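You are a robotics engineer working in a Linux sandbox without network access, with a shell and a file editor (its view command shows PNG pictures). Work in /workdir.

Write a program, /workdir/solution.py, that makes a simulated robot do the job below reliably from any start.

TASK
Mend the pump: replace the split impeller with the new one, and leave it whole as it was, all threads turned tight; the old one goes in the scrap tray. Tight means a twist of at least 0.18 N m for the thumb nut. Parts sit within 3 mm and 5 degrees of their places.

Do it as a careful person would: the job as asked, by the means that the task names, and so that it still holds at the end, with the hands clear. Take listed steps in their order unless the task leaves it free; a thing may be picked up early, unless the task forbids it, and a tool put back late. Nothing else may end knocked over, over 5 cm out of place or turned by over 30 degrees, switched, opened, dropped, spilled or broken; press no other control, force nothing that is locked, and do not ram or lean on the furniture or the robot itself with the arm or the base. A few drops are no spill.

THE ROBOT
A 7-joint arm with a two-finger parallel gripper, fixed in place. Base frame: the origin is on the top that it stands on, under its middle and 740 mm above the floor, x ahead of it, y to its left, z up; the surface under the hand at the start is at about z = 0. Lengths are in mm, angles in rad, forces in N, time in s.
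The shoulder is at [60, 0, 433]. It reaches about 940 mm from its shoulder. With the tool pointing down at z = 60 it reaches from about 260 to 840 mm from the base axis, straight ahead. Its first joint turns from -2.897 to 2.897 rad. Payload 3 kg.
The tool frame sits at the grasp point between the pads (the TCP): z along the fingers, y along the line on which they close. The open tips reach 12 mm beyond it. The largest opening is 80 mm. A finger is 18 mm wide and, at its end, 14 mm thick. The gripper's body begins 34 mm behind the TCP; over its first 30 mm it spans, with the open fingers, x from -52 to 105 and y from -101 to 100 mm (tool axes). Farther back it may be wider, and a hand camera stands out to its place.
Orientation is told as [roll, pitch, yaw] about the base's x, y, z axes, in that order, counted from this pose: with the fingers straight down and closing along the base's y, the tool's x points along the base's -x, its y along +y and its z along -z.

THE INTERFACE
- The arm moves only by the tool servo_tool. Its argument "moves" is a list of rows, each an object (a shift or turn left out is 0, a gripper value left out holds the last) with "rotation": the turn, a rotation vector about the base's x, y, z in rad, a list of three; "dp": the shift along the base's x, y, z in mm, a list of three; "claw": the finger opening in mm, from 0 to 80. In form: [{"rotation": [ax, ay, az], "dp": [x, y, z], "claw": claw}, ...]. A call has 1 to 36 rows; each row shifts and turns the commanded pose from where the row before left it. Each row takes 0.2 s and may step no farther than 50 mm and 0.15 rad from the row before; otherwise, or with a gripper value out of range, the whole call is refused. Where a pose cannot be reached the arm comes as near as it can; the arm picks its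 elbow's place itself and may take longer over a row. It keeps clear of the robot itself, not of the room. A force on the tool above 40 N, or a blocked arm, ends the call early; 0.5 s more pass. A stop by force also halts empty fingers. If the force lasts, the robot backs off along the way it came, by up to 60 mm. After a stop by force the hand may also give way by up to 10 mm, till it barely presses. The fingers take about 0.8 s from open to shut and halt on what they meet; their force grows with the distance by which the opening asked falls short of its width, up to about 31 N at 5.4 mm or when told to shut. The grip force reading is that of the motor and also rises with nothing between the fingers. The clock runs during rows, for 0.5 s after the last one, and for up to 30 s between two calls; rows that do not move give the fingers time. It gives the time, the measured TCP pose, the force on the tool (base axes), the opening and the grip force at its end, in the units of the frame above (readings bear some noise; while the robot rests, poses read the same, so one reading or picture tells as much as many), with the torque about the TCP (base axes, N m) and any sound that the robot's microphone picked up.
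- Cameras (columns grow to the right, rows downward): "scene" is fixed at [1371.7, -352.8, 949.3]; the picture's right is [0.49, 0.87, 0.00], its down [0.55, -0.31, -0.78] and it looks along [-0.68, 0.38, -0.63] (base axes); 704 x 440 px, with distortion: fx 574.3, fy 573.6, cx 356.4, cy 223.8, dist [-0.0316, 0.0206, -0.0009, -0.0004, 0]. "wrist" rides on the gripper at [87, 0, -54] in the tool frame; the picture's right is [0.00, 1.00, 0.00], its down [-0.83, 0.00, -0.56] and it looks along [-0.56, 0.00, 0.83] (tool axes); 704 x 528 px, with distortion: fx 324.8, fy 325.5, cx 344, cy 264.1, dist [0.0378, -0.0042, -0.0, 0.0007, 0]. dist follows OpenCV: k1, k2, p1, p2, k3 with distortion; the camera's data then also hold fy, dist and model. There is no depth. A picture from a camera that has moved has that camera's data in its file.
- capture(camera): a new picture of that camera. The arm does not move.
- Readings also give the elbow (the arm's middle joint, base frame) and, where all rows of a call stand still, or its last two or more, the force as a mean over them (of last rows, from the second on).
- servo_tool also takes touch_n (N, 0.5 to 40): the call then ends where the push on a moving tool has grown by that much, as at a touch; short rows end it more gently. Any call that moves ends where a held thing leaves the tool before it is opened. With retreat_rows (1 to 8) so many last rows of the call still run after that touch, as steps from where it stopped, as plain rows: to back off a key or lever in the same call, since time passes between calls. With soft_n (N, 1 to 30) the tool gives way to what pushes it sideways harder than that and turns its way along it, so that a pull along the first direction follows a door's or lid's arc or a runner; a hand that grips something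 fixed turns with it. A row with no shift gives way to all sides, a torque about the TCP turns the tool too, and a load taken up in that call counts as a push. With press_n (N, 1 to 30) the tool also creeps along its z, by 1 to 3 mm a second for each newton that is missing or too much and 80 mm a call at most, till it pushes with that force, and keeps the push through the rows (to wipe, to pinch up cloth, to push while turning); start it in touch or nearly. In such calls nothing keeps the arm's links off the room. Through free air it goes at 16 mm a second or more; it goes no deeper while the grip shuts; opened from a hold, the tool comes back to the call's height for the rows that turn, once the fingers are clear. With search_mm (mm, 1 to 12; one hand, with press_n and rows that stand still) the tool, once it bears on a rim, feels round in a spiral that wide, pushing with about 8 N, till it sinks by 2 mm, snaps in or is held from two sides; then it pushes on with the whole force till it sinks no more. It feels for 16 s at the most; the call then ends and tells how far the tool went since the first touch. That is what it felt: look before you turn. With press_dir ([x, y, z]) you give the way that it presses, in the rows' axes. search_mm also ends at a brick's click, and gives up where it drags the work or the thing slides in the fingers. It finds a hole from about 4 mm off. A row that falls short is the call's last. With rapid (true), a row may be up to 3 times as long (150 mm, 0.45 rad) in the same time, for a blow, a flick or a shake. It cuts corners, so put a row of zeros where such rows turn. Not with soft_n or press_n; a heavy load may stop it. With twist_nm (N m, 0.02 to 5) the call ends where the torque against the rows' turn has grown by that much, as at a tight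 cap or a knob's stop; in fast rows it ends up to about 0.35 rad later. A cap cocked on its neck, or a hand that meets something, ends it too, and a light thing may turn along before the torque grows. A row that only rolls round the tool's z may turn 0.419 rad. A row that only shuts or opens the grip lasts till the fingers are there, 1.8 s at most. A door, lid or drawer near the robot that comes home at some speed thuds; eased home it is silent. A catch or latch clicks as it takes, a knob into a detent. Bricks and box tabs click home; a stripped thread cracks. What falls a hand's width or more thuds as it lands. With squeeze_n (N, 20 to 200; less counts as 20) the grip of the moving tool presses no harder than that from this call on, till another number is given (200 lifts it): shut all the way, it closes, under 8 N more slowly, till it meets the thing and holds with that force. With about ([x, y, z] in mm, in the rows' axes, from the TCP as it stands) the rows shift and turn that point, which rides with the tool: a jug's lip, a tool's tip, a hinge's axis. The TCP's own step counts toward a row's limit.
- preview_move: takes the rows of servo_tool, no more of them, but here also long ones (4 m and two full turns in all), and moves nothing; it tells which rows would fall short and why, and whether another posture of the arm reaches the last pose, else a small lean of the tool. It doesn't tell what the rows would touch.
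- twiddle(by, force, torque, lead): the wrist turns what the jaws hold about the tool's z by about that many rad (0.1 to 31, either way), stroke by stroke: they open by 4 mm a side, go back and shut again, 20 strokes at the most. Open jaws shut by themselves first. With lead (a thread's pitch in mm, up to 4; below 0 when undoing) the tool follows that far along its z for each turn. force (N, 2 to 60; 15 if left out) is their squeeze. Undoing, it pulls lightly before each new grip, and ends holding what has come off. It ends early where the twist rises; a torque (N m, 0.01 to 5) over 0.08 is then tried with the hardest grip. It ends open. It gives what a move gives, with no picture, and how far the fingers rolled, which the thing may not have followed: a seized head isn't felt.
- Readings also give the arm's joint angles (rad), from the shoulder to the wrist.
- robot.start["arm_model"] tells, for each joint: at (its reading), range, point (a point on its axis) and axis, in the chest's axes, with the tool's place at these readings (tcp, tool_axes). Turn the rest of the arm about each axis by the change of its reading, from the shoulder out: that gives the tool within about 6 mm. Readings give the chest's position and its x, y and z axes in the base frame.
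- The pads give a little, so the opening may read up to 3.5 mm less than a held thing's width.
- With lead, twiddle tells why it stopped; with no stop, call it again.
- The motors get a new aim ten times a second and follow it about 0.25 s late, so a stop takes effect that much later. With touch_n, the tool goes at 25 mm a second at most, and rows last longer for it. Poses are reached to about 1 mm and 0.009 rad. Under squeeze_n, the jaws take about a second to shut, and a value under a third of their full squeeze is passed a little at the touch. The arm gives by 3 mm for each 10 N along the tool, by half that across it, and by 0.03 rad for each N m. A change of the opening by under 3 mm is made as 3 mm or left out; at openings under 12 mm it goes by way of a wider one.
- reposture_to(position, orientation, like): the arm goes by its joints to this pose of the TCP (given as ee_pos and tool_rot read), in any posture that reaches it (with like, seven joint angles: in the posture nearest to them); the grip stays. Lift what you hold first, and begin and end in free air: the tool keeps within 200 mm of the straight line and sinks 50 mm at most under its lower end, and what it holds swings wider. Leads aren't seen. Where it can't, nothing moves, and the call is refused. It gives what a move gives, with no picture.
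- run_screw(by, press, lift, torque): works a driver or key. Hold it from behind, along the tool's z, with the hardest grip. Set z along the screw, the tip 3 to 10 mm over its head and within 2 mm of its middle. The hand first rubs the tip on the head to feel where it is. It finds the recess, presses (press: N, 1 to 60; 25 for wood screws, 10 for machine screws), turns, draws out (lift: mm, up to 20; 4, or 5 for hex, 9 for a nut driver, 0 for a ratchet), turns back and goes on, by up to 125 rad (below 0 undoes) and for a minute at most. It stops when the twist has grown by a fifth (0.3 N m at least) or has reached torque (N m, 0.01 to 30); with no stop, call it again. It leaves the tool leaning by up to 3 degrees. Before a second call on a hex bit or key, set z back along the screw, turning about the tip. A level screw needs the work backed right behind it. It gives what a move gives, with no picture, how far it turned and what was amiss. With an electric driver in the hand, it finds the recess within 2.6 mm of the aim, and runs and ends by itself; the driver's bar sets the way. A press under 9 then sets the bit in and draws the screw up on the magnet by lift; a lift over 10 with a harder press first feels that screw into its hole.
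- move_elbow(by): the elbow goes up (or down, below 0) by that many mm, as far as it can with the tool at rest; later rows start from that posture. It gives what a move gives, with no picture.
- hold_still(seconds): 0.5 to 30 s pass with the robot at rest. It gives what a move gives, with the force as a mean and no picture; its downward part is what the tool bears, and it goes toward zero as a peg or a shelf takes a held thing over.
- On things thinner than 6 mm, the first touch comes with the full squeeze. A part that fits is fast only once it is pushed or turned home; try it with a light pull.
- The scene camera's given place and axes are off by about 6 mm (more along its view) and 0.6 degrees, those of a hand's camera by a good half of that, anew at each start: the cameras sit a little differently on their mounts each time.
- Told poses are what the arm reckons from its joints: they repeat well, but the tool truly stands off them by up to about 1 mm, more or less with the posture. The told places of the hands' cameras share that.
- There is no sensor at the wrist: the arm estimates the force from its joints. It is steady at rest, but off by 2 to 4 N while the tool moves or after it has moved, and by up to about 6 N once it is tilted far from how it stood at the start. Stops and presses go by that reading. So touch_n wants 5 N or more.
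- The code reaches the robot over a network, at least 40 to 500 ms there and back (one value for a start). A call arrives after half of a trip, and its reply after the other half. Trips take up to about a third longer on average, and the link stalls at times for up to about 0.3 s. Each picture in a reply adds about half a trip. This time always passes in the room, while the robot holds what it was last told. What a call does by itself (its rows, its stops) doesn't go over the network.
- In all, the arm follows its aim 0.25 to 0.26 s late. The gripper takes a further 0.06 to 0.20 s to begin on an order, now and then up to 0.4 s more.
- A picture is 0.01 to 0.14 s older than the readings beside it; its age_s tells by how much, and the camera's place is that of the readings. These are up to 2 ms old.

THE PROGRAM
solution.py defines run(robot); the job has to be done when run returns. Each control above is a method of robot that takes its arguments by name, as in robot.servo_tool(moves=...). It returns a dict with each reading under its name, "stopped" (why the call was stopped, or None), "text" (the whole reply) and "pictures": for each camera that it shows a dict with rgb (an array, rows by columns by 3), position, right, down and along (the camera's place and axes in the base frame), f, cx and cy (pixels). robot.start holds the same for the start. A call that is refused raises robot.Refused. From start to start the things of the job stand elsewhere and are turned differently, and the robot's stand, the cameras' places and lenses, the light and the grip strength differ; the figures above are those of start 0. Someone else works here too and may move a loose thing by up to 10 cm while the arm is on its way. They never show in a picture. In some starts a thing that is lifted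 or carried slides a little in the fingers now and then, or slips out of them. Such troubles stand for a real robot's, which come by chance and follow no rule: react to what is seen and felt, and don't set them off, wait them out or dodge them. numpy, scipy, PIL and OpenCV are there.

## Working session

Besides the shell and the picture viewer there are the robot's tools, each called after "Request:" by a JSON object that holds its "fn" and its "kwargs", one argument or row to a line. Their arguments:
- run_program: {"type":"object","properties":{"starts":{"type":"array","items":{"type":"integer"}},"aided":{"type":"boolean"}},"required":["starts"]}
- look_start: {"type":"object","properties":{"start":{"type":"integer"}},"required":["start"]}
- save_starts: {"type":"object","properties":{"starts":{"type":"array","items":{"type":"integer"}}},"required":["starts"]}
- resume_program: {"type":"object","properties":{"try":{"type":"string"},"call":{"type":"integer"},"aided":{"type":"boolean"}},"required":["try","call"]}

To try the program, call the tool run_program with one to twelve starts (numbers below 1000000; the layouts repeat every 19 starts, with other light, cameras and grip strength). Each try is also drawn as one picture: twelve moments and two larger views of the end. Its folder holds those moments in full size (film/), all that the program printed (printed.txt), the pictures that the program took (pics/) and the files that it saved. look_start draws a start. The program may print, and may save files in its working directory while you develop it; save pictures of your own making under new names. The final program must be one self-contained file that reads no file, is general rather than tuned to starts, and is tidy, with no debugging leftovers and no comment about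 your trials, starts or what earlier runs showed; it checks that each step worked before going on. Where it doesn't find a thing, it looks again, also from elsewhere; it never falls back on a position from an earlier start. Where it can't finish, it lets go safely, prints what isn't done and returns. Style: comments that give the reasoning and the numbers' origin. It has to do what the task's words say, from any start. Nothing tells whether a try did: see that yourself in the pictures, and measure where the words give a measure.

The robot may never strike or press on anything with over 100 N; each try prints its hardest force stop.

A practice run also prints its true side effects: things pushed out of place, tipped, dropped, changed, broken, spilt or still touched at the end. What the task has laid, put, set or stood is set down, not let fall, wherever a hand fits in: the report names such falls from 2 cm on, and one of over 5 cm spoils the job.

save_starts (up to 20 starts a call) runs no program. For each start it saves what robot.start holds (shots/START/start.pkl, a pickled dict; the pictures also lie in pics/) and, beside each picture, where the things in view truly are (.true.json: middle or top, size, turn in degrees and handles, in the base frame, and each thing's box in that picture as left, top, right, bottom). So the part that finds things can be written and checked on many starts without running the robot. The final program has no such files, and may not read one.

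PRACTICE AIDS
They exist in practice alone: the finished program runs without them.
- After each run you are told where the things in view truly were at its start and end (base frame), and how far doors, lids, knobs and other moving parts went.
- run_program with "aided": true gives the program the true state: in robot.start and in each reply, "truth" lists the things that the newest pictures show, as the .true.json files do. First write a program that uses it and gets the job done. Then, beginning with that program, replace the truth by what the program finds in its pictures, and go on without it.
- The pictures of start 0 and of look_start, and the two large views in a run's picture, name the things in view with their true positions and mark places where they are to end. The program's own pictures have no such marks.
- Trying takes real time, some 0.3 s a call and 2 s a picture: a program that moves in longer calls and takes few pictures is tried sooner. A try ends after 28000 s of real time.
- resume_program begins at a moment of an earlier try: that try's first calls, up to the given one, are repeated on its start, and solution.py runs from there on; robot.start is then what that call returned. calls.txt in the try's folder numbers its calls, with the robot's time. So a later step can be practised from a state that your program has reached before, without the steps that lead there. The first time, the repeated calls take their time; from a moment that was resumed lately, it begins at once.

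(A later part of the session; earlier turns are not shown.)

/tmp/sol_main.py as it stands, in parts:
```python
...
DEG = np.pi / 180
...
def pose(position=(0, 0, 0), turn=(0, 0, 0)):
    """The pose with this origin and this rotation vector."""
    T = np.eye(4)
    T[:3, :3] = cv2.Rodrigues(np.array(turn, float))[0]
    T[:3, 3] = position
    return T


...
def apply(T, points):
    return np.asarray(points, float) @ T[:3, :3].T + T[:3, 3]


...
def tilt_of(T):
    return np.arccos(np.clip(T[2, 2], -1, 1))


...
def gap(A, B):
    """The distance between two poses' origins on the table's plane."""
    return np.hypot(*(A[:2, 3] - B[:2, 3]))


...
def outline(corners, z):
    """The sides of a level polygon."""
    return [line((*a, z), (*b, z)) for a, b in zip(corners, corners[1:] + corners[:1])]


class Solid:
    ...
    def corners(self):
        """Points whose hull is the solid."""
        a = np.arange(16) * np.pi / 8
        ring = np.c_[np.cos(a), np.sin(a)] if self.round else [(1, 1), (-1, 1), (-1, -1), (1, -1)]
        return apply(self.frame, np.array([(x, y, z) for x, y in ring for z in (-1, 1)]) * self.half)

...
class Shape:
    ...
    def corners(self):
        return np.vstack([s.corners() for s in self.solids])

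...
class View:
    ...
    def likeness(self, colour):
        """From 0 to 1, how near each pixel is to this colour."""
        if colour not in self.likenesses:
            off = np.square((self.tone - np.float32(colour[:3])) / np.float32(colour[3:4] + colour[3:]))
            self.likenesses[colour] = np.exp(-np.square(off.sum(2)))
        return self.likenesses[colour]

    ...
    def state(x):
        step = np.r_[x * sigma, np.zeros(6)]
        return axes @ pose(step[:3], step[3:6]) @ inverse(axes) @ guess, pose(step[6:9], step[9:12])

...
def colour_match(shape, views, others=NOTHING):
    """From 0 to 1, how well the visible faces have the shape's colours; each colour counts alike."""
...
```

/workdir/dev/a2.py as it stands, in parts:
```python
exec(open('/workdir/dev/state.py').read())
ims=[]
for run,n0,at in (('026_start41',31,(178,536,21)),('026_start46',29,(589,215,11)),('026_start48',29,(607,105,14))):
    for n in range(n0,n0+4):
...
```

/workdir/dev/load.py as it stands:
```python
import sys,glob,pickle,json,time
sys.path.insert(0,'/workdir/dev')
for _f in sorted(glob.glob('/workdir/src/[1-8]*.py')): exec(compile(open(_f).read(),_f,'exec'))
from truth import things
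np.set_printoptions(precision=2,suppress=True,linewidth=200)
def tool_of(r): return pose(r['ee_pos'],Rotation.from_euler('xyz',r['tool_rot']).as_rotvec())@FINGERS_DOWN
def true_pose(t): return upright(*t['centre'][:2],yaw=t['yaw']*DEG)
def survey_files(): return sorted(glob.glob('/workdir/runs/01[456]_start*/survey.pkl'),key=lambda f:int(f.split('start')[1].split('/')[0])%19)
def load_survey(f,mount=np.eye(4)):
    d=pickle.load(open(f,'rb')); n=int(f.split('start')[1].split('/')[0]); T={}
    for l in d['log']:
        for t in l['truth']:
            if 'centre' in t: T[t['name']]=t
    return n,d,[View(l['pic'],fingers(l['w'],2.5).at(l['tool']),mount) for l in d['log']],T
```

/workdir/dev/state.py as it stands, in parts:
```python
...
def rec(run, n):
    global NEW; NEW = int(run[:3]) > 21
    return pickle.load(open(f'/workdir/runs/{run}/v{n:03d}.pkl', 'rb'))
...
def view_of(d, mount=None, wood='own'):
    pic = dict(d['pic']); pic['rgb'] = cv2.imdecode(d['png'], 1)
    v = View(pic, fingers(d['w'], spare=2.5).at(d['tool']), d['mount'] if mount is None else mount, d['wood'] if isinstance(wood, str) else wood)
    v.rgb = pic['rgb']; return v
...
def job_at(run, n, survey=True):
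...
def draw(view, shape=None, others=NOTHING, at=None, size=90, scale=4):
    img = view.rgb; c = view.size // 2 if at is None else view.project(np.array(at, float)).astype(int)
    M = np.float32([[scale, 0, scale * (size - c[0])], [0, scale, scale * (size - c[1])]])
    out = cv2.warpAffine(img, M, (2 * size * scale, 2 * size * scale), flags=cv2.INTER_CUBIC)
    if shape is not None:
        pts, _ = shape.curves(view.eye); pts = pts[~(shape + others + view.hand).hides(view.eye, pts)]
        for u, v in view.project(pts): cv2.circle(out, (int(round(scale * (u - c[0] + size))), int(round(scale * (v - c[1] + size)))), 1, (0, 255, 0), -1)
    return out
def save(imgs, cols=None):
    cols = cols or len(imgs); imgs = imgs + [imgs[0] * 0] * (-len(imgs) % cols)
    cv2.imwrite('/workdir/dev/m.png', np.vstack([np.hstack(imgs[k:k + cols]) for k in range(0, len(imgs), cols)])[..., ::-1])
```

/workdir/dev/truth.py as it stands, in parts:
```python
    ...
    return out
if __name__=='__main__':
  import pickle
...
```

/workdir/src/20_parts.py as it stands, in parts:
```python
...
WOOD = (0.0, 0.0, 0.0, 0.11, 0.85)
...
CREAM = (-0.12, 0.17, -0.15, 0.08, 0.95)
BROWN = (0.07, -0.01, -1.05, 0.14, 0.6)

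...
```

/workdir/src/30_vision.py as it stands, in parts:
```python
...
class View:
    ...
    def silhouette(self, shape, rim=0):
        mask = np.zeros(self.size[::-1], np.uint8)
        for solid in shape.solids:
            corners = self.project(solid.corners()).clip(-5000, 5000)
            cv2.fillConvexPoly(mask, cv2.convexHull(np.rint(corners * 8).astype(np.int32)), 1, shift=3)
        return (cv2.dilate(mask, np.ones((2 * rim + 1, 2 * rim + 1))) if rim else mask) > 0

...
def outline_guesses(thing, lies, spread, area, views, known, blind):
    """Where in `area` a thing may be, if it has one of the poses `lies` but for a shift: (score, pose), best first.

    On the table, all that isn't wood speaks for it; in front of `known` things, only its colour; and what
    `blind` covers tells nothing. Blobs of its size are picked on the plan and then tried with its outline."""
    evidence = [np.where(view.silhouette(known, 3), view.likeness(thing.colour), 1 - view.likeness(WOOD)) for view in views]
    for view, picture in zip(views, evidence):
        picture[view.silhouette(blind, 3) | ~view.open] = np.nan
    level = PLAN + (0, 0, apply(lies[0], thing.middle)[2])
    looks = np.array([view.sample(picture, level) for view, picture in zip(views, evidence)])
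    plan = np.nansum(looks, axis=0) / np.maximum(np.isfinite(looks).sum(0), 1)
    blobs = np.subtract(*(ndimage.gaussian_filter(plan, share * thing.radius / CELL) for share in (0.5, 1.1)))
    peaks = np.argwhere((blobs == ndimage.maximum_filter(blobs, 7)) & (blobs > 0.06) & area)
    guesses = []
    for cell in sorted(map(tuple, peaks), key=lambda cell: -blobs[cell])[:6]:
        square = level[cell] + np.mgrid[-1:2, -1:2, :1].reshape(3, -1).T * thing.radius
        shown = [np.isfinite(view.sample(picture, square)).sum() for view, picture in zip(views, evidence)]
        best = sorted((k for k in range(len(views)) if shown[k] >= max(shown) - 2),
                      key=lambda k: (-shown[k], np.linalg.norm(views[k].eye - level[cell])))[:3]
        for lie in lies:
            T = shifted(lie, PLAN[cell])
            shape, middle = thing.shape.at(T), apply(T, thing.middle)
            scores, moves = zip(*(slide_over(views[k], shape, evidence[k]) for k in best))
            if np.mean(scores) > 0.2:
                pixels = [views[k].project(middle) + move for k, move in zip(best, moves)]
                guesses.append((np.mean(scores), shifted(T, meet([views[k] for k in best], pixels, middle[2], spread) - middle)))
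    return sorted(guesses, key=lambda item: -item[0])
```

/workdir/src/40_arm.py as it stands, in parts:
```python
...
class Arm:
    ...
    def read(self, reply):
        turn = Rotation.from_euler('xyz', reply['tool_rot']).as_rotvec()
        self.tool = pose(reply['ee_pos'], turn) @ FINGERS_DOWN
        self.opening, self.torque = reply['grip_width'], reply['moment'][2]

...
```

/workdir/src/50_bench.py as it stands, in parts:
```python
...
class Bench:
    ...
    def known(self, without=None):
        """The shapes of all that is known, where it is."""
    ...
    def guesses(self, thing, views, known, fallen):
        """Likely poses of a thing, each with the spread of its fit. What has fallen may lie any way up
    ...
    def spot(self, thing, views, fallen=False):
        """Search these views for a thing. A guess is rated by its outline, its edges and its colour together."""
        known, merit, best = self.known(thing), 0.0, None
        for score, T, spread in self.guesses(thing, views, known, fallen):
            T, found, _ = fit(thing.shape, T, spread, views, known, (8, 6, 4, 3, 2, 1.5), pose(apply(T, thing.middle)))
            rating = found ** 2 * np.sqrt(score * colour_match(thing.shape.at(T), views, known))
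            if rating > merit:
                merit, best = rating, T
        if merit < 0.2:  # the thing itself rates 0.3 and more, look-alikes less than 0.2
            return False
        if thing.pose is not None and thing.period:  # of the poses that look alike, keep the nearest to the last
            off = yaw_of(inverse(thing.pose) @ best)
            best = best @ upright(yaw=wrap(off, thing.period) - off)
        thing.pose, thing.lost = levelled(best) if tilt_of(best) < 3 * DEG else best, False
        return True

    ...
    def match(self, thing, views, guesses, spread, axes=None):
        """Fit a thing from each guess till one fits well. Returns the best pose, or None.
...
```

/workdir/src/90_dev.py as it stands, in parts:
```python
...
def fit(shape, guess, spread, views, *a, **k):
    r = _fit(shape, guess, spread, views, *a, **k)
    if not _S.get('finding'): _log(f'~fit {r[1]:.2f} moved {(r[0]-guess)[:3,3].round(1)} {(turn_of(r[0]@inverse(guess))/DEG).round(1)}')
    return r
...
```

View /workdir/dev/m.png

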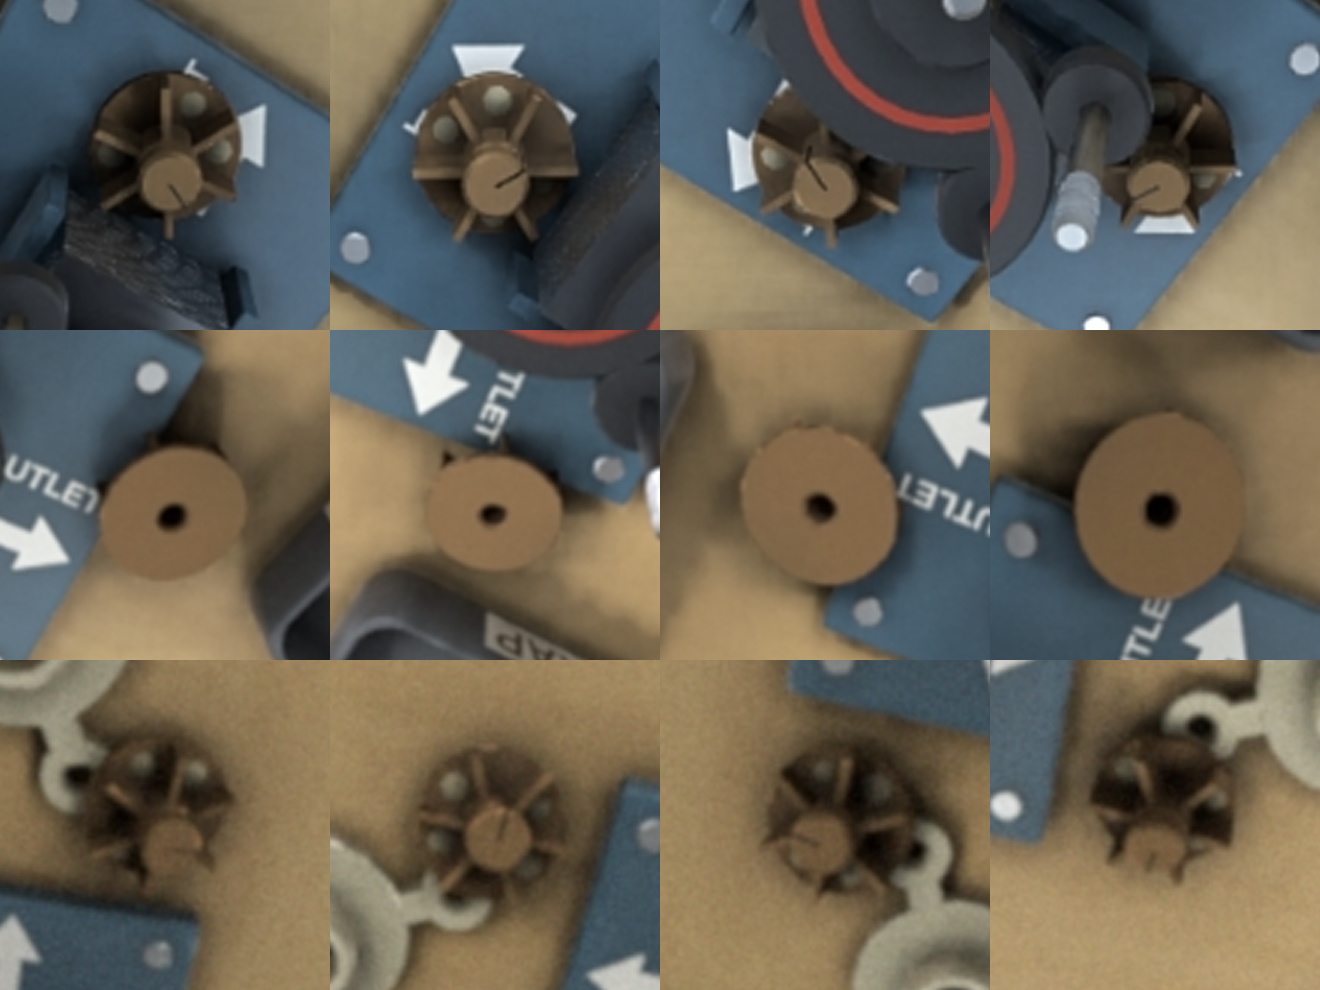

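```bash
cd /workdir; cat > dev/a3.py <<'E'
exec(open('/workdir/dev/state.py').read())
ims=[]
for run,n0,at in (('026_start41',31,(178,536,21)),('026_start46',29,(589,215,11)),('026_start48',29,(607,105,14))):
    job=job_at(run,n0); views=[view_of(rec(run,n)) for n in range(n0,n0+4)]
    thing=job.old; known=job.known(thing); out=[]
    for score,T,spread in job.guesses(thing,views,known,True):
        T0=T
        T, found, _ = fit(thing.shape, T, spread, views, known, (8, 6, 4, 3, 2, 1.5), pose(apply(T, thing.middle)))
        c=colour_match(thing.shape.at(T), views, known)
        out.append((found**2*np.sqrt(score*c),score,found,c,apply(T0,thing.middle),apply(T,thing.middle),tilt_of(T)/DEG))
    print(run,at)
    for o in sorted(out,key=lambda o:-o[0])[:4]: print('  ',*[np.round(x,2) for x in o])
    print('  nearest');
    for o in sorted(out,key=lambda o:np.linalg.norm(o[5]-at))[:3]: print('  ',*[np.round(x,2) for x in o])
    v=views[1]
    g=lambda a:(np.clip(a,0,1)*255).astype(np.uint8)[...,None].repeat(3,2)
    ims+=[cv2.resize(x,None,fx=.66,fy=.66,interpolation=cv2.INTER_AREA) for x in (v.rgb,g(v.tone[...,0]*5+.3),g(v.likeness(BROWN)))]
save(ims,3)
E
python3 dev/a3.py
```

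```text
026_start41 (178, 536, 21)
   0.01 0.55 0.28 0.03 [436.01 450.76  22.64] [436.6  450.83  23.59] 72.87
   0.0 0.43 0.39 0.0 [457.61 444.81  11.  ] [458.82 442.11  11.1 ] 0.04
   0.0 0.47 0.5 0.0 [534.32 426.09  14.  ] [533.36 427.46  12.26] 23.11
   0.0 0.7 0.16 0.0 [144.49 492.18  96.08] [145.11 491.53  95.61] 4.4
  nearest
   0.0 0.7 0.18 0.0 [144.49 492.18  84.08] [144.35 493.14  87.71] 0.53
   0.0 0.7 0.19 0.0 [144.49 492.18  84.08] [145.02 492.81  88.54] 3.34
   0.0 0.7 0.18 0.0 [144.49 492.18  84.08] [145.16 492.65  88.59] 1.66
026_start46 (589, 215, 11)
   0.02 0.66 0.42 0.01 [674.92 -39.6   16.41] [678.36 -38.65  16.84] 129.44
   0.01 0.6 0.39 0.0 [ 316.77 -140.14   11.  ] [ 311.95 -139.52   11.02] 0.07
   0.01 0.62 0.27 0.01 [676.41 -45.33  20.58] [678.8  -45.2   21.55] 36.84
   0.0 0.6 0.32 0.0 [672.01 -41.38  14.  ] [673.79 -40.54  13.95] 168.7
  nearest
   0.0 0.7 0.17 0.0 [499.59 194.3   83.74] [499.87 194.93  87.14] 6.69
   0.0 0.7 0.15 0.0 [499.59 194.3   83.74] [500.81 195.01  88.51] 2.91
   0.0 0.7 0.18 0.0 [499.59 194.3   83.74] [499.78 194.96  87.82] 1.28
026_start48 (607, 105, 14)
   0.02 0.58 0.43 0.03 [ 319.64 -188.15   11.  ] [ 314.58 -186.93   11.04] 0.05
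   0.02 0.64 0.38 0.04 [ 334.08 -172.1    15.44] [ 334.5  -172.18   14.91] 138.16
   0.02 0.58 0.41 0.02 [ 319.64 -188.15   11.  ] [ 314.62 -187.03   11.04] 0.08
   0.02 0.59 0.31 0.05 [ 327.64 -174.66   20.58] [ 325.91 -173.13   20.19] 27.46
  nearest
   0.0 0.7 0.16 0.0 [500.57 145.07  83.93] [501.49 145.13  86.24] 3.3
   0.0 0.7 0.16 0.0 [500.57 145.07  83.93] [500.5  145.52  84.92] 2.12
   0.0 0.7 0.17 0.0 [500.57 145.07  83.93] [500.49 145.72  84.8 ] 3.19
```

View /workdir/dev/m.png

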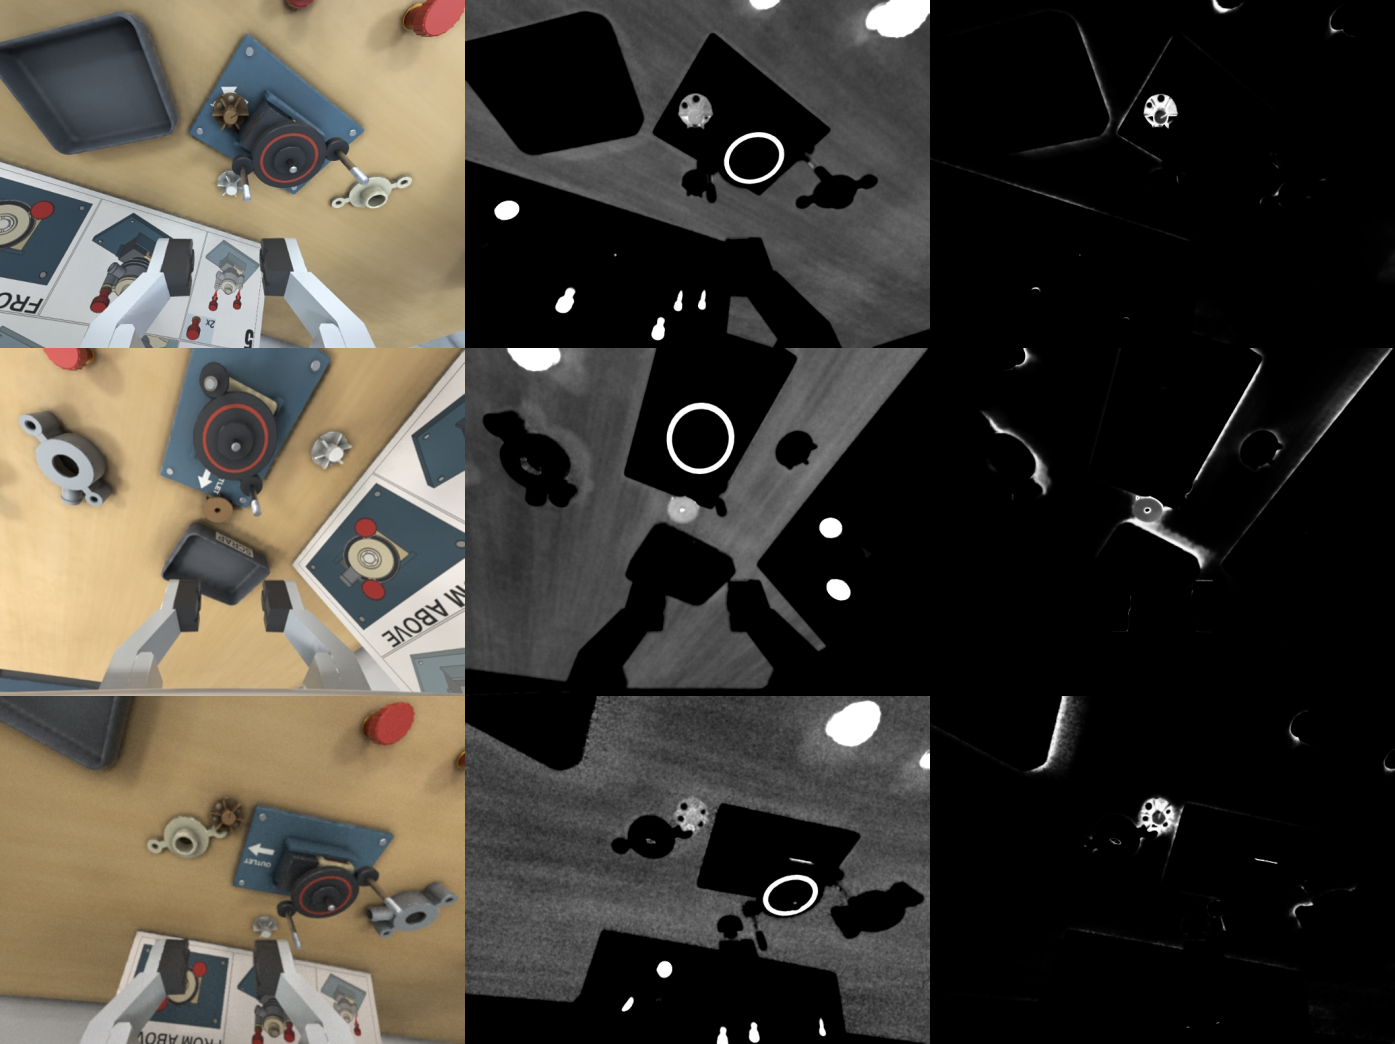

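```bash
cd /workdir; nproc; free -g | head -2; ls runs | sed 's/_start.*//' | sort | uniq -c | tail -12; cat > dev/reg.py <<'E'
"""Regression of spot() over the logged searches."""
import os; os.environ['OMP_NUM_THREADS']=os.environ['OPENBLAS_NUM_THREADS']='1'
exec(open('/workdir/dev/state.py').read())
import re, multiprocessing
cv2.setNumThreads(1)
def cases(run):
    out=[]; n=0; seen={}
    for l in open(f'/workdir/runs/{run}/log.txt'):
        m=re.match(r' *LOOK (\d+)',l)
        if m: n=int(m.group(1))
        m=re.match(r' *SPOT (.*) views (\d+) fallen (\w+) -> (\w+)(.*)',l)
        if m and '| T' in l:
            key=(m.group(1),re.sub(r'\d\.0','',l[l.index('| T'):].split(']')[0]))
            seen[key]=seen.get(key,0)+1
            if seen[key]<=2: out.append((run,n,m.group(1),int(m.group(2)),m.group(3)=='True',m.group(4)=='True'))
    return out
def one(c):
    run,n,name,k,fallen,was=c
    try:
        job=job_at(run,max(n,9))
        if k==8: views=job.views; thing=[t for t in job.things if t.name==name][0]; job.new.lost=True; thing.lost=True; thing.pose=None
        else:
            views=[view_of(rec(run,j)) for j in range(n-k+1,n+1)]
            cand=[t for t in job.things if t.name==name]; thing=max(cand,key=lambda t:(t.lost,-gap(t.pose,job.arm.tool)))
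        T=[x for j in range(n-k+1,n+1) for x in rec(run,j)['truth'] if x['name']==name and 'centre' in x]
        t=time.process_time(); ok=job.spot(thing,views,fallen); t=time.process_time()-t
        r=getattr(job,'ratings',[0])
        if not ok: return c,f'MISS {np.round(r[:1],2)} was {was}',t,r
        mid=apply(thing.pose,thing.shape.corners()); mid=(mid.min(0)+mid.max(0))/2
        x=min(T,key=lambda x:np.linalg.norm(mid-x['centre'])); e=np.linalg.norm(mid-x['centre']); dt=tilt_of(thing.pose)/DEG-x.get('tilt',0)
        return c,f"{'ok  ' if e<5 and abs(dt)<6 else 'BAD '} e {e:.1f} tilt {x.get('tilt')} dt {dt:.0f} r {np.round(r[:1],2)} cpu {t:.0f}",t,r
    except Exception as e:
        import traceback; return c,'ERR '+traceback.format_exc()[-300:],0,[0]
if __name__=='__main__':
    runs=sorted(os.path.basename(d) for p in sys.argv[2:] for d in glob.glob(f'/workdir/runs/{p}*') if os.path.exists(d+'/v009.pkl'))
    cs=[c for r in runs for c in cases(r) if sys.argv[1]=='all' or (sys.argv[1]=='fallen')==(c[3]!=8)]
    with multiprocessing.Pool(os.cpu_count()) as p: res=p.map(one,cs,1)
    good={}
    for c,s,t,r in res:
        if c[3]==8 and s.startswith('ok'): good.setdefault(c[2],[]).append(r[0])
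        else: print(c[0][:3],c[0][9:],*c[1:4],s)
    for k,v in good.items(): print(k,len(v),np.sort(v).round(2)[:6],np.median(v).round(2))
E
python3 - <<'E'
import re
p='/workdir/src/50_bench.py'; s=open(p).read()
s=s.replace("""        if merit < 0.2:  # the thing itself""","""        self.ratings = [merit]  # DEV
        if merit < 0.2:  # the thing itself""")
open(p,'w').write(s)
E
time python3 dev/reg.py all 022 024 026
```

```text
2
               total        used        free      shared  buff/cache   available
Mem:               3           0           3           0           0           3
      9 015
      8 016
      1 017
      1 018
     12 019
      1 020
      1 021
      4 022
      1 023
     12 024
      1 025
     12 026
022 4 47 thumb nut 4 ok   e 1.0 tilt 0 dt 0 r [0.42] cpu 4
022 4 54 thumb nut 4 ok   e 1.2 tilt 0 dt 0 r [0.37] cpu 4
022 5 45 thumb nut 1 ok   e 0.3 tilt 0 dt 0 r [0.21] cpu 0
022 6 47 thumb nut 4 ok   e 0.4 tilt 0 dt 0 r [0.44] cpu 4
022 6 53 thumb nut 1 MISS [0.18] was False
024 14 34 pump chamber 1 BAD  e 5.5 tilt 0 dt 0 r [0.27] cpu 1
024 14 39 pump chamber 4 BAD  e 5.6 tilt 0 dt 0 r [0.51] cpu 20
024 17 14 thumb nut 4 ok   e 2.8 tilt 79 dt 1 r [0.38] cpu 4
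024 17 52 thumb nut 4 ok   e 0.8 tilt 0 dt 0 r [0.37] cpu 4
024 25 26 pump chamber 4 ok   e 1.9 tilt 0 dt 0 r [0.58] cpu 34
024 25 43 new impeller 4 ok   e 1.2 tilt 0 dt 0 r [0.55] cpu 11
024 39 8 scrap tray 8 BAD  e 5.1 tilt 0 dt 0 r [0.3] cpu 2
024 39 14 thumb nut 4 ok   e 3.8 tilt 180 dt -1 r [0.36] cpu 4
024 39 46 thumb nut 1 MISS [0.04] was False
024 39 50 thumb nut 4 ok   e 3.1 tilt 79 dt -2 r [0.4] cpu 4
024 39 50 scrap tray 4 BAD  e 5.7 tilt 0 dt 0 r [0.32] cpu 1
026 40 38 pump chamber 4 ok   e 3.1 tilt 0 dt 0 r [0.43] cpu 19
026 40 52 thumb nut 4 ok   e 1.8 tilt 0 dt 0 r [0.37] cpu 5
026 40 66 thumb nut 4 ok   e 1.6 tilt 0 dt 0 r [0.45] cpu 3
026 41 14 thumb nut 4 ok   e 1.8 tilt 180 dt -1 r [0.35] cpu 4
026 41 24 inlet cover 4 ok   e 0.4 tilt 0 dt 0 r [0.48] cpu 10
026 41 34 split impeller 4 MISS [0.01] was False
026 41 38 split impeller 4 MISS [0.] was False
026 42 34 new impeller 4 ok   e 1.4 tilt 0 dt 0 r [0.48] cpu 8
026 43 26 pump chamber 4 ok   e 1.9 tilt 0 dt 0 r [0.44] cpu 19
026 43 32 split impeller 4 ok   e 0.7 tilt 0 dt 0 r [0.43] cpu 7
026 43 50 inlet cover 4 BAD  e 16.1 tilt 0 dt 180 r [0.47] cpu 9
026 43 54 inlet cover 4 ok   e 1.2 tilt 0 dt 0 r [0.45] cpu 10
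026 45 30 split impeller 4 ok   e 1.0 tilt 0 dt 0 r [0.32] cpu 8
026 45 36 split impeller 4 ok   e 4.2 tilt 135 dt 5 r [0.28] cpu 8
026 45 48 pump chamber 4 ok   e 4.3 tilt 0 dt 0 r [0.33] cpu 22
026 46 22 inlet cover 4 BAD  e 16.1 tilt 0 dt 180 r [0.44] cpu 9
026 46 32 split impeller 4 MISS [0.02] was False
026 46 36 split impeller 4 MISS [0.] was False
026 47 43 inlet cover 4 BAD  e 15.6 tilt 0 dt 180 r [0.46] cpu 10
026 47 47 inlet cover 4 BAD  e 15.9 tilt 0 dt 179 r [0.48] cpu 10
026 47 69 inlet cover 4 ok   e 1.1 tilt 0 dt 0 r [0.55] cpu 14
026 48 22 inlet cover 4 BAD  e 16.0 tilt 0 dt 180 r [0.43] cpu 10
026 48 32 split impeller 4 MISS [0.02] was False
026 48 36 split impeller 4 MISS [0.01] was False
026 49 14 thumb nut 4 ok   e 0.8 tilt 0 dt 0 r [0.42] cpu 3
026 49 20 thumb nut 4 ok   e 0.7 tilt 0 dt 0 r [0.42] cpu 4
026 49 46 inlet cover 4 BAD  e 15.8 tilt 0 dt 180 r [0.46] cpu 10
026 49 50 inlet cover 4 BAD  e 16.2 tilt 0 dt 180 r [0.46] cpu 10
026 50 22 inlet cover 4 BAD  e 15.9 tilt 0 dt 180 r [0.44] cpu 12
026 50 43 inlet cover 4 BAD  e 15.6 tilt 0 dt 180 r [0.43] cpu 11
026 50 61 inlet cover 4 ok   e 1.0 tilt 180 dt -0 r [0.45] cpu 8
026 50 65 inlet cover 1 MISS [0.05] was False
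026 50 69 inlet cover 4 ok   e 0.9 tilt 180 dt -0 r [0.51] cpu 11
026 50 75 inlet cover 4 ok   e 0.7 tilt 180 dt -0 r [0.47] cpu 11
026 50 79 inlet cover 1 MISS [0.01] was False
026 52 22 inlet cover 4 BAD  e 15.6 tilt 0 dt 179 r [0.4] cpu 10
026 52 28 pump chamber 4 BAD  e 6.2 tilt 19 dt 0 r [0.41] cpu 35
026 52 50 inlet cover 4 BAD  e 15.4 tilt 0 dt 180 r [0.4] cpu 10
026 53 14 thumb nut 4 ok   e 1.1 tilt 0 dt 0 r [0.45] cpu 3
026 53 48 thumb nut 4 ok   e 0.7 tilt 0 dt 0 r [0.36] cpu 4
scrap tray 27 [0.39 0.4  0.41 0.41 0.42 0.42] 0.5
new impeller 28 [0.32 0.34 0.36 0.39 0.42 0.43] 0.47
real	6m1.913s
user	11m46.482s
sys	0m10.389s
```

```bash
cd /workdir; grep -n "DEV" src/*.py; cp -r src src_v2; python3 - <<'E'
p='/workdir/src/20_parts.py'; s=open(p).read()
s=s.replace("BROWN = (0.07, -0.01, -1.05, 0.14, 0.6)","BROWN = (0.078, -0.02, -0.8, 0.07, 0.85)  # only its redness tells it from wood in shade")
open(p,'w').write(s)
p='/workdir/src/30_vision.py'; s=open(p).read()
s=s.replace("""    On the table, all that isn't wood speaks for it; in front of `known` things, only its colour; and what
    `blind` covers tells nothing. Blobs of its size are picked on the plan and then tried with its outline.\"\"\"
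    evidence = [np.where(view.silhouette(known, 3), view.likeness(thing.colour), 1 - view.likeness(WOOD)) for view in views]
""","""    Its colour speaks for it; so, if less, does all that is neither wood nor a `known` thing; and what `blind`
    covers tells nothing. Blobs of its size are picked on the plan and then tried with its outline.\"\"\"
    evidence = [np.maximum(view.likeness(thing.colour), 0.7 * (1 - view.likeness(WOOD)) * ~view.silhouette(known, 3))
                for view in views]
""")
open(p,'w').write(s)
p='/workdir/src/50_bench.py'; s=open(p).read()
s=s.replace("""            if rating > merit:
""","""            if rating > merit and apply(T, thing.corners)[:, 2].min() > -5:  # nothing reaches into the table
""")
open(p,'w').write(s)
E
git diff 2>/dev/null | head -0; diff -r src src_v2 | head -30; time python3 dev/reg.py fallen 026_start4[13568] 026_start52
```

```text
src/50_bench.py:244:        self.ratings = [merit]  # DEV
src/90_dev.py:3:# ======================= DEVELOPMENT LOGGING ONLY =======================
diff -r src/20_parts.py src_v2/20_parts.py
17c17
< BROWN = (0.078, -0.02, -0.8, 0.07, 0.85)  # only its redness tells it from wood in shade
---
> BROWN = (0.07, -0.01, -1.05, 0.14, 0.6)
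diff -r src/30_vision.py src_v2/30_vision.py
259,262c259,261
<     Its colour speaks for it; so, if less, does all that is neither wood nor a `known` thing; and what `blind`
<     covers tells nothing. Blobs of its size are picked on the plan and then tried with its outline."""
<     evidence = [np.maximum(view.likeness(thing.colour), 0.7 * (1 - view.likeness(WOOD)) * ~view.silhouette(known, 3))
<                 for view in views]
---
>     On the table, all that isn't wood speaks for it; in front of `known` things, only its colour; and what
>     `blind` covers tells nothing. Blobs of its size are picked on the plan and then tried with its outline."""
>     evidence = [np.where(view.silhouette(known, 3), view.likeness(thing.colour), 1 - view.likeness(WOOD)) for view in views]
diff -r src/50_bench.py src_v2/50_bench.py
242c242
<             if rating > merit and apply(T, thing.corners)[:, 2].min() > -5:  # nothing reaches into the table
---
>             if rating > merit:
026 41 14 thumb nut 4 ok   e 1.8 tilt 180 dt -1 r [0.31] cpu 3
026 41 24 inlet cover 4 ok   e 0.4 tilt 0 dt 0 r [0.46] cpu 9
026 41 34 split impeller 4 ok   e 0.6 tilt 0 dt 0 r [0.2] cpu 6
026 41 38 split impeller 4 MISS [0.] was False
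026 43 26 pump chamber 4 ok   e 1.8 tilt 0 dt 0 r [0.41] cpu 16
026 43 32 split impeller 4 ok   e 0.7 tilt 0 dt 0 r [0.38] cpu 7
026 43 50 inlet cover 4 ok   e 1.2 tilt 0 dt 0 r [0.44] cpu 9
026 43 54 inlet cover 4 ok   e 1.2 tilt 0 dt 0 r [0.44] cpu 9
026 45 30 split impeller 4 ok   e 1.0 tilt 0 dt 0 r [0.31] cpu 7
026 45 36 split impeller 4 BAD  e 5.7 tilt 135 dt -1 r [0.35] cpu 6
026 45 48 pump chamber 4 ok   e 4.3 tilt 0 dt 0 r [0.32] cpu 19
026 46 22 inlet cover 4 ok   e 1.4 tilt 0 dt 0 r [0.39] cpu 9
026 46 32 split impeller 4 ok   e 0.9 tilt 176 dt 0 r [0.27] cpu 8
026 46 36 split impeller 4 ok   e 2.2 tilt 176 dt -5 r [0.45] cpu 8
026 48 22 inlet cover 4 ok   e 1.1 tilt 0 dt 0 r [0.27] cpu 10
026 48 32 split impeller 4 MISS [0.2] was False
026 48 36 split impeller 4 MISS [0.15] was False
026 52 22 inlet cover 4 ok   e 1.3 tilt 0 dt 0 r [0.36] cpu 9
026 52 28 pump chamber 4 BAD  e 6.3 tilt 19 dt 0 r [0.39] cpu 35
026 52 50 inlet cover 4 ok   e 0.7 tilt 0 dt 0 r [0.35] cpu 9
real	2m1.263s
user	3m40.141s
sys	0m2.917s
```

```bash
cd /workdir; sed -i "s/for run,n0,at in .*/for run,n0,at in (('026_start41',31,(178,536,21)),('026_start41',35,(178,536,21)),('026_start48',29,(607,105,14)),('026_start48',33,(607,105,14))):/; /^    v=views\[1\]/,\$d" dev/a3.py; cat >> dev/a3.py <<'E'
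    o=sorted(out,key=lambda o:np.linalg.norm(o[5]-at))[0]
    ims+=[draw(v,thing.shape.at(o[7]),known,at=at,size=40,scale=4) for v in views]
save(ims,4)
E
sed -i 's/tilt_of(T)\/DEG))$/tilt_of(T)\/DEG,T))/; s/for x in o\])/for x in o[:7]])/' dev/a3.py; python3 dev/a3.py
```

```text
026_start41 (178, 536, 21)
   0.2 0.34 0.78 0.32 [176.61 535.93  18.72] [177.86 536.49  21.09] 0.71
   0.2 0.34 0.78 0.32 [176.85 535.87  18.87] [177.87 536.5   21.08] 0.71
   0.19 0.35 0.75 0.32 [176.23 535.89  11.47] [177.96 536.38  20.06] 0.45
   0.18 0.31 0.81 0.24 [176.81 534.83   7.14] [177.4  536.58   2.17] 177.91
  nearest
   0.1 0.34 0.56 0.33 [178.1  536.76  18.04] [178.04 536.37  20.66] 1.49
   0.2 0.34 0.78 0.32 [176.85 535.87  18.87] [177.87 536.5   21.08] 0.71
   0.2 0.34 0.78 0.32 [176.61 535.93  18.72] [177.86 536.49  21.09] 0.71
026_start41 (178, 536, 21)
   0.0 0.45 0.37 0.0 [467.64 440.75  25.42] [459.24 443.21  34.62] 169.58
   0.0 0.4 0.3 0.0 [455.12 444.13  11.18] [459.53 442.73  11.4 ] 0.07
   0.0 0.4 0.28 0.0 [455.79 445.28  11.17] [459.49 444.9   11.38] 0.04
   0.0 0.44 0.36 0.0 [467.64 440.75  25.42] [459.42 443.08  34.37] 169.9
  nearest
   0.0 0.7 0.17 0.0 [144.49 492.18  84.08] [141.75 493.86  78.06] 5.2
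   0.0 0.7 0.2 0.0 [144.49 492.18  84.08] [141.92 493.11  77.8 ] 5.9
   0.0 0.7 0.19 0.0 [144.49 492.18  84.08] [141.78 493.06  77.85] 5.33
026_start48 (607, 105, 14)
   0.2 0.47 0.62 0.57 [606.44 104.97  15.39] [607.73 106.21  13.68] 12.35
   0.2 0.47 0.62 0.55 [607.91 104.31  16.08] [607.75 106.2   13.68] 12.23
   0.2 0.43 0.63 0.57 [608.23 107.36  14.16] [607.76 106.21  13.7 ] 12.06
   0.19 0.44 0.62 0.57 [608.06 107.08  13.92] [607.77 106.22  13.69] 11.96
  nearest
   0.2 0.47 0.62 0.57 [606.44 104.97  15.39] [607.73 106.21  13.68] 12.35
   0.2 0.47 0.62 0.55 [607.91 104.31  16.08] [607.75 106.2   13.68] 12.23
   0.2 0.43 0.63 0.57 [608.23 107.36  14.16] [607.76 106.21  13.7 ] 12.06
026_start48 (607, 105, 14)
   0.15 0.42 0.56 0.52 [607.26 107.46  11.04] [608.44 108.84  11.39] 0.22
   0.11 0.45 0.47 0.55 [605.54 101.22  15.67] [607.05  99.56   8.61] 84.61
   0.1 0.45 0.45 0.54 [605.88 101.29  15.92] [607.55 100.01  10.58] 84.82
   0.0 0.44 0.34 0.0 [ 681.8  -111.51   32.65] [ 680.57 -106.27   38.57] 84.03
  nearest
   0.15 0.42 0.56 0.52 [607.26 107.46  11.04] [608.44 108.84  11.39] 0.22
   0.1 0.45 0.45 0.54 [605.88 101.29  15.92] [607.55 100.01  10.58] 84.82
   0.11 0.45 0.47 0.55 [605.54 101.22  15.67] [607.05  99.56   8.61] 84.61
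```

View /workdir/dev/m.png

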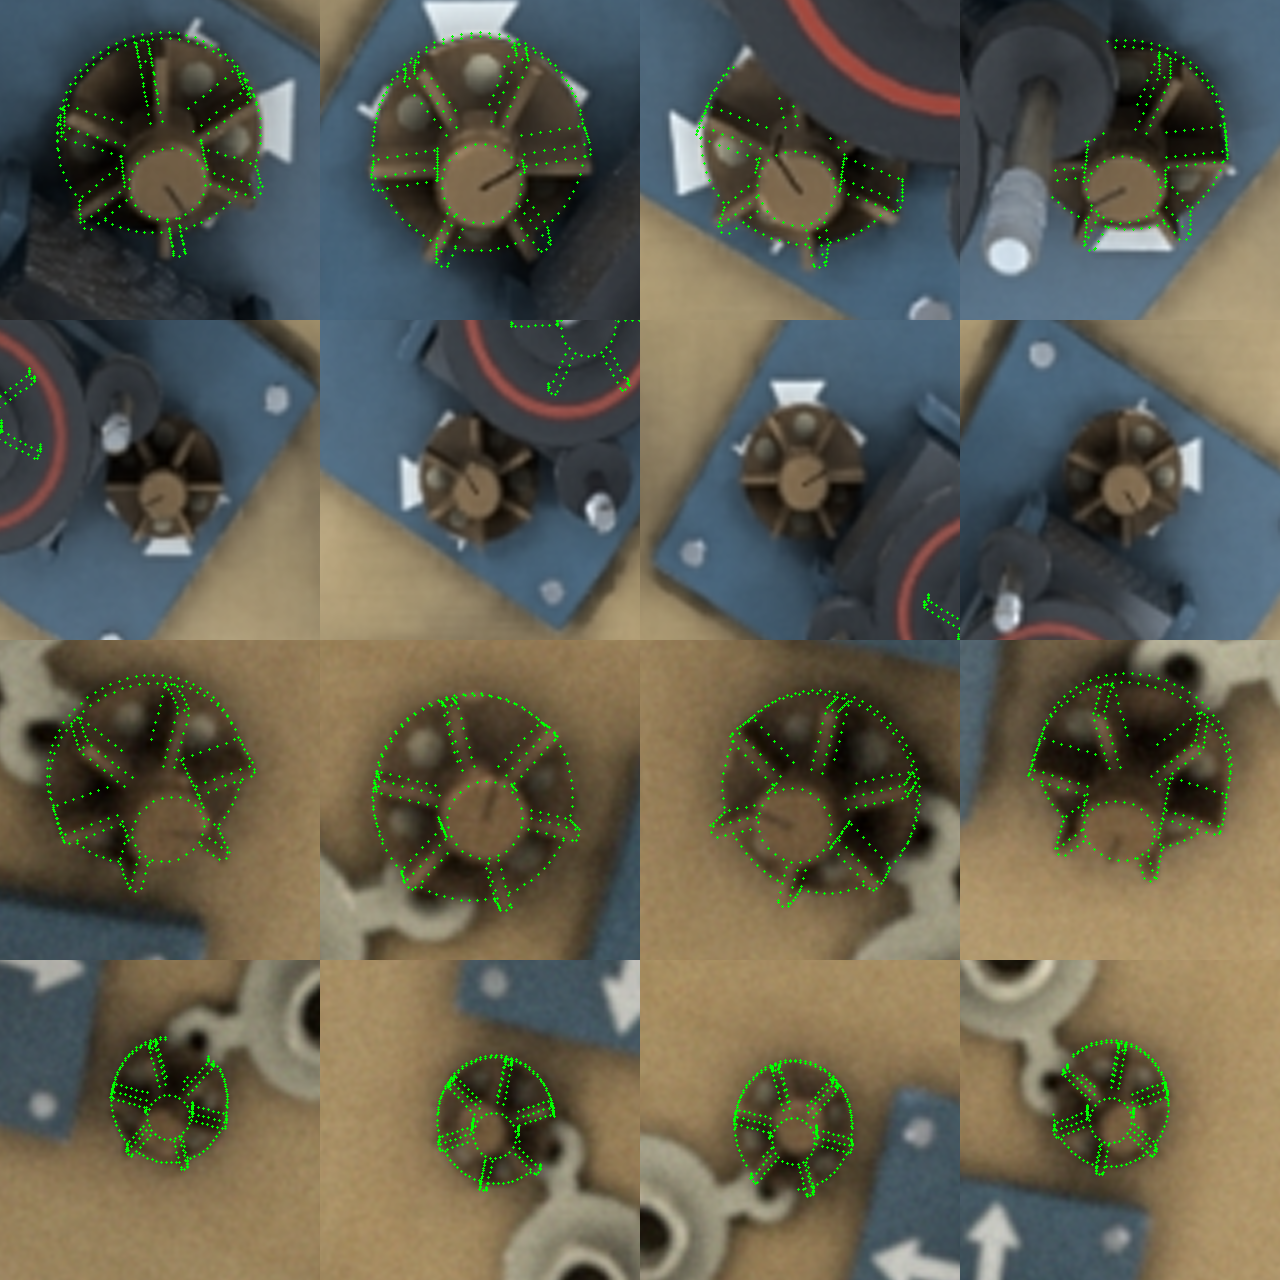

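```bash
cd /workdir; python3 - <<'E'
p='/workdir/src/20_parts.py'; s=open(p).read()
s=s.replace("BROWN = (0.078, -0.02, -0.8, 0.07, 0.85)","BROWN = (0.078, -0.02, -0.95, 0.07, 1.1)")
open(p,'w').write(s)
p='/workdir/src/50_bench.py'; s=open(p).read()
s=s.replace("""        known, merit, best = self.known(thing), 0.0, None
""","""        known, merit, best = self.known(thing), 0.0, None
        self.all_ratings = []  # DEV
""").replace("""            if rating > merit and apply""","""            self.all_ratings.append((rating, apply(T, thing.middle)))  # DEV
            if rating > merit and apply""")
open(p,'w').write(s)
p='/workdir/dev/reg.py'; s=open(p).read()
s=s.replace("""        r=getattr(job,'ratings',[0])
""","""        r=getattr(job,'ratings',[0])+[max([a for a,m in job.all_ratings if min(np.linalg.norm(m-x['centre']) for x in T)>25],default=0)]
""").replace("r[:1]","r").replace("append(r[0])","append(r)").replace("print(k,len(v),np.sort(v).round(2)[:6],np.median(v).round(2))","v=np.array(v); print(k,len(v),np.sort(v[:,0]).round(2)[:6],np.median(v[:,0]).round(2),'alike',np.sort(v[:,1]).round(2)[-6:])")
open(p,'w').write(s)
E
time python3 dev/reg.py all 022 024 026
```

```text
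022 4 47 thumb nut 4 ok   e 1.0 tilt 0 dt 0 r [0.42 0.  ] cpu 4
022 4 54 thumb nut 4 ok   e 1.2 tilt 0 dt 0 r [0.35 0.  ] cpu 4
022 5 45 thumb nut 1 MISS [0.17 0.  ] was True
022 6 47 thumb nut 4 ok   e 0.4 tilt 0 dt 0 r [0.42 0.  ] cpu 4
022 6 53 thumb nut 1 MISS [0.15 0.  ] was False
024 14 34 pump chamber 1 BAD  e 5.5 tilt 0 dt 0 r [0.25 0.  ] cpu 1
024 14 39 pump chamber 4 BAD  e 5.6 tilt 0 dt 0 r [0.48 0.1 ] cpu 16
024 17 14 thumb nut 4 ok   e 2.8 tilt 79 dt 1 r [0.34 0.  ] cpu 3
024 17 52 thumb nut 4 ok   e 0.8 tilt 0 dt 0 r [0.35 0.  ] cpu 3
024 25 26 pump chamber 4 ok   e 1.9 tilt 0 dt 0 r [0.58 0.24] cpu 29
024 25 43 new impeller 4 ok   e 1.2 tilt 0 dt 0 r [0.55 0.05] cpu 9
024 39 8 scrap tray 8 BAD  e 5.1 tilt 0 dt 0 r [0.28 0.  ] cpu 2
024 39 14 thumb nut 4 ok   e 3.8 tilt 180 dt -1 r [0.31 0.  ] cpu 3
024 39 46 thumb nut 1 MISS [0.05 0.  ] was False
024 39 50 thumb nut 4 ok   e 3.1 tilt 79 dt -2 r [0.38 0.  ] cpu 3
024 39 50 scrap tray 4 BAD  e 5.1 tilt 0 dt 0 r [0.32 0.  ] cpu 1
026 40 38 pump chamber 4 ok   e 3.1 tilt 0 dt 0 r [0.4  0.11] cpu 20
026 40 52 thumb nut 4 ok   e 1.7 tilt 0 dt 0 r [0.33 0.01] cpu 4
026 40 66 thumb nut 4 ok   e 1.6 tilt 0 dt 0 r [0.42 0.  ] cpu 3
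026 41 14 thumb nut 4 ok   e 1.8 tilt 180 dt -1 r [0.31 0.  ] cpu 3
026 41 24 inlet cover 4 ok   e 0.4 tilt 0 dt 0 r [0.46 0.01] cpu 9
026 41 34 split impeller 4 ok   e 0.6 tilt 0 dt 0 r [0.22 0.  ] cpu 7
026 41 38 split impeller 4 MISS [0. 0.] was False
026 42 34 new impeller 4 ok   e 1.4 tilt 0 dt 0 r [0.48 0.06] cpu 8
026 43 26 pump chamber 4 ok   e 1.8 tilt 0 dt 0 r [0.41 0.05] cpu 17
026 43 32 split impeller 4 ok   e 0.7 tilt 0 dt 0 r [0.39 0.  ] cpu 8
026 43 50 inlet cover 4 ok   e 1.2 tilt 0 dt 0 r [0.44 0.01] cpu 9
026 43 54 inlet cover 4 ok   e 1.2 tilt 0 dt 0 r [0.44 0.01] cpu 9
026 45 30 split impeller 4 ok   e 1.0 tilt 0 dt 0 r [0.32 0.  ] cpu 7
026 45 36 split impeller 4 BAD  e 5.7 tilt 135 dt -1 r [0.34 0.01] cpu 7
026 45 48 pump chamber 4 ok   e 4.3 tilt 0 dt 0 r [0.32 0.02] cpu 21
026 46 22 inlet cover 4 ok   e 1.4 tilt 0 dt 0 r [0.39 0.02] cpu 10
026 46 32 split impeller 4 ok   e 0.9 tilt 176 dt 0 r [0.28 0.  ] cpu 8
026 46 36 split impeller 4 ok   e 2.2 tilt 176 dt -5 r [0.43 0.  ] cpu 7
026 47 43 inlet cover 4 ok   e 1.3 tilt 0 dt 0 r [0.44 0.01] cpu 10
026 47 47 inlet cover 4 ok   e 1.4 tilt 0 dt 0 r [0.44 0.01] cpu 10
026 47 69 inlet cover 4 ok   e 1.1 tilt 0 dt 0 r [0.55 0.02] cpu 14
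026 48 22 inlet cover 4 ok   e 1.1 tilt 0 dt 0 r [0.27 0.02] cpu 10
026 48 32 split impeller 4 ok   e 3.4 tilt 12 dt 0 r [0.2 0. ] cpu 7
026 48 36 split impeller 4 MISS [0.15 0.  ] was False
026 49 14 thumb nut 4 ok   e 0.8 tilt 0 dt 0 r [0.39 0.  ] cpu 3
026 49 20 thumb nut 4 ok   e 0.7 tilt 0 dt 0 r [0.39 0.  ] cpu 3
026 49 46 inlet cover 4 ok   e 0.9 tilt 0 dt 0 r [0.43 0.02] cpu 9
026 49 50 inlet cover 4 ok   e 1.2 tilt 0 dt 0 r [0.44 0.02] cpu 9
026 50 22 inlet cover 4 ok   e 1.2 tilt 0 dt 0 r [0.42 0.02] cpu 11
026 50 43 inlet cover 4 ok   e 1.1 tilt 0 dt 0 r [0.4  0.01] cpu 11
026 50 61 inlet cover 4 ok   e 1.0 tilt 180 dt -0 r [0.4  0.03] cpu 8
026 50 65 inlet cover 1 MISS [0.05 0.05] was False
026 50 69 inlet cover 4 ok   e 0.9 tilt 180 dt -0 r [0.49 0.01] cpu 11
026 50 75 inlet cover 4 ok   e 0.7 tilt 180 dt -0 r [0.46 0.01] cpu 11
026 50 79 inlet cover 1 MISS [0.01 0.01] was False
026 52 22 inlet cover 4 ok   e 1.3 tilt 0 dt 0 r [0.36 0.01] cpu 10
026 52 28 pump chamber 4 BAD  e 6.3 tilt 19 dt 0 r [0.39 0.02] cpu 38
026 52 50 inlet cover 4 ok   e 0.7 tilt 0 dt 0 r [0.35 0.01] cpu 10
026 53 14 thumb nut 4 ok   e 1.1 tilt 0 dt 0 r [0.42 0.01] cpu 3
026 53 48 thumb nut 4 ok   e 0.7 tilt 0 dt 0 r [0.34 0.  ] cpu 4
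scrap tray 27 [0.36 0.37 0.38 0.38 0.38 0.39] 0.47 alike [0. 0. 0. 0. 0. 0.]
new impeller 28 [0.3  0.32 0.35 0.38 0.4  0.41] 0.45 alike [0.02 0.02 0.02 0.02 0.03 0.03]
real	5m38.388s
user	11m4.282s
sys	0m5.863s
```

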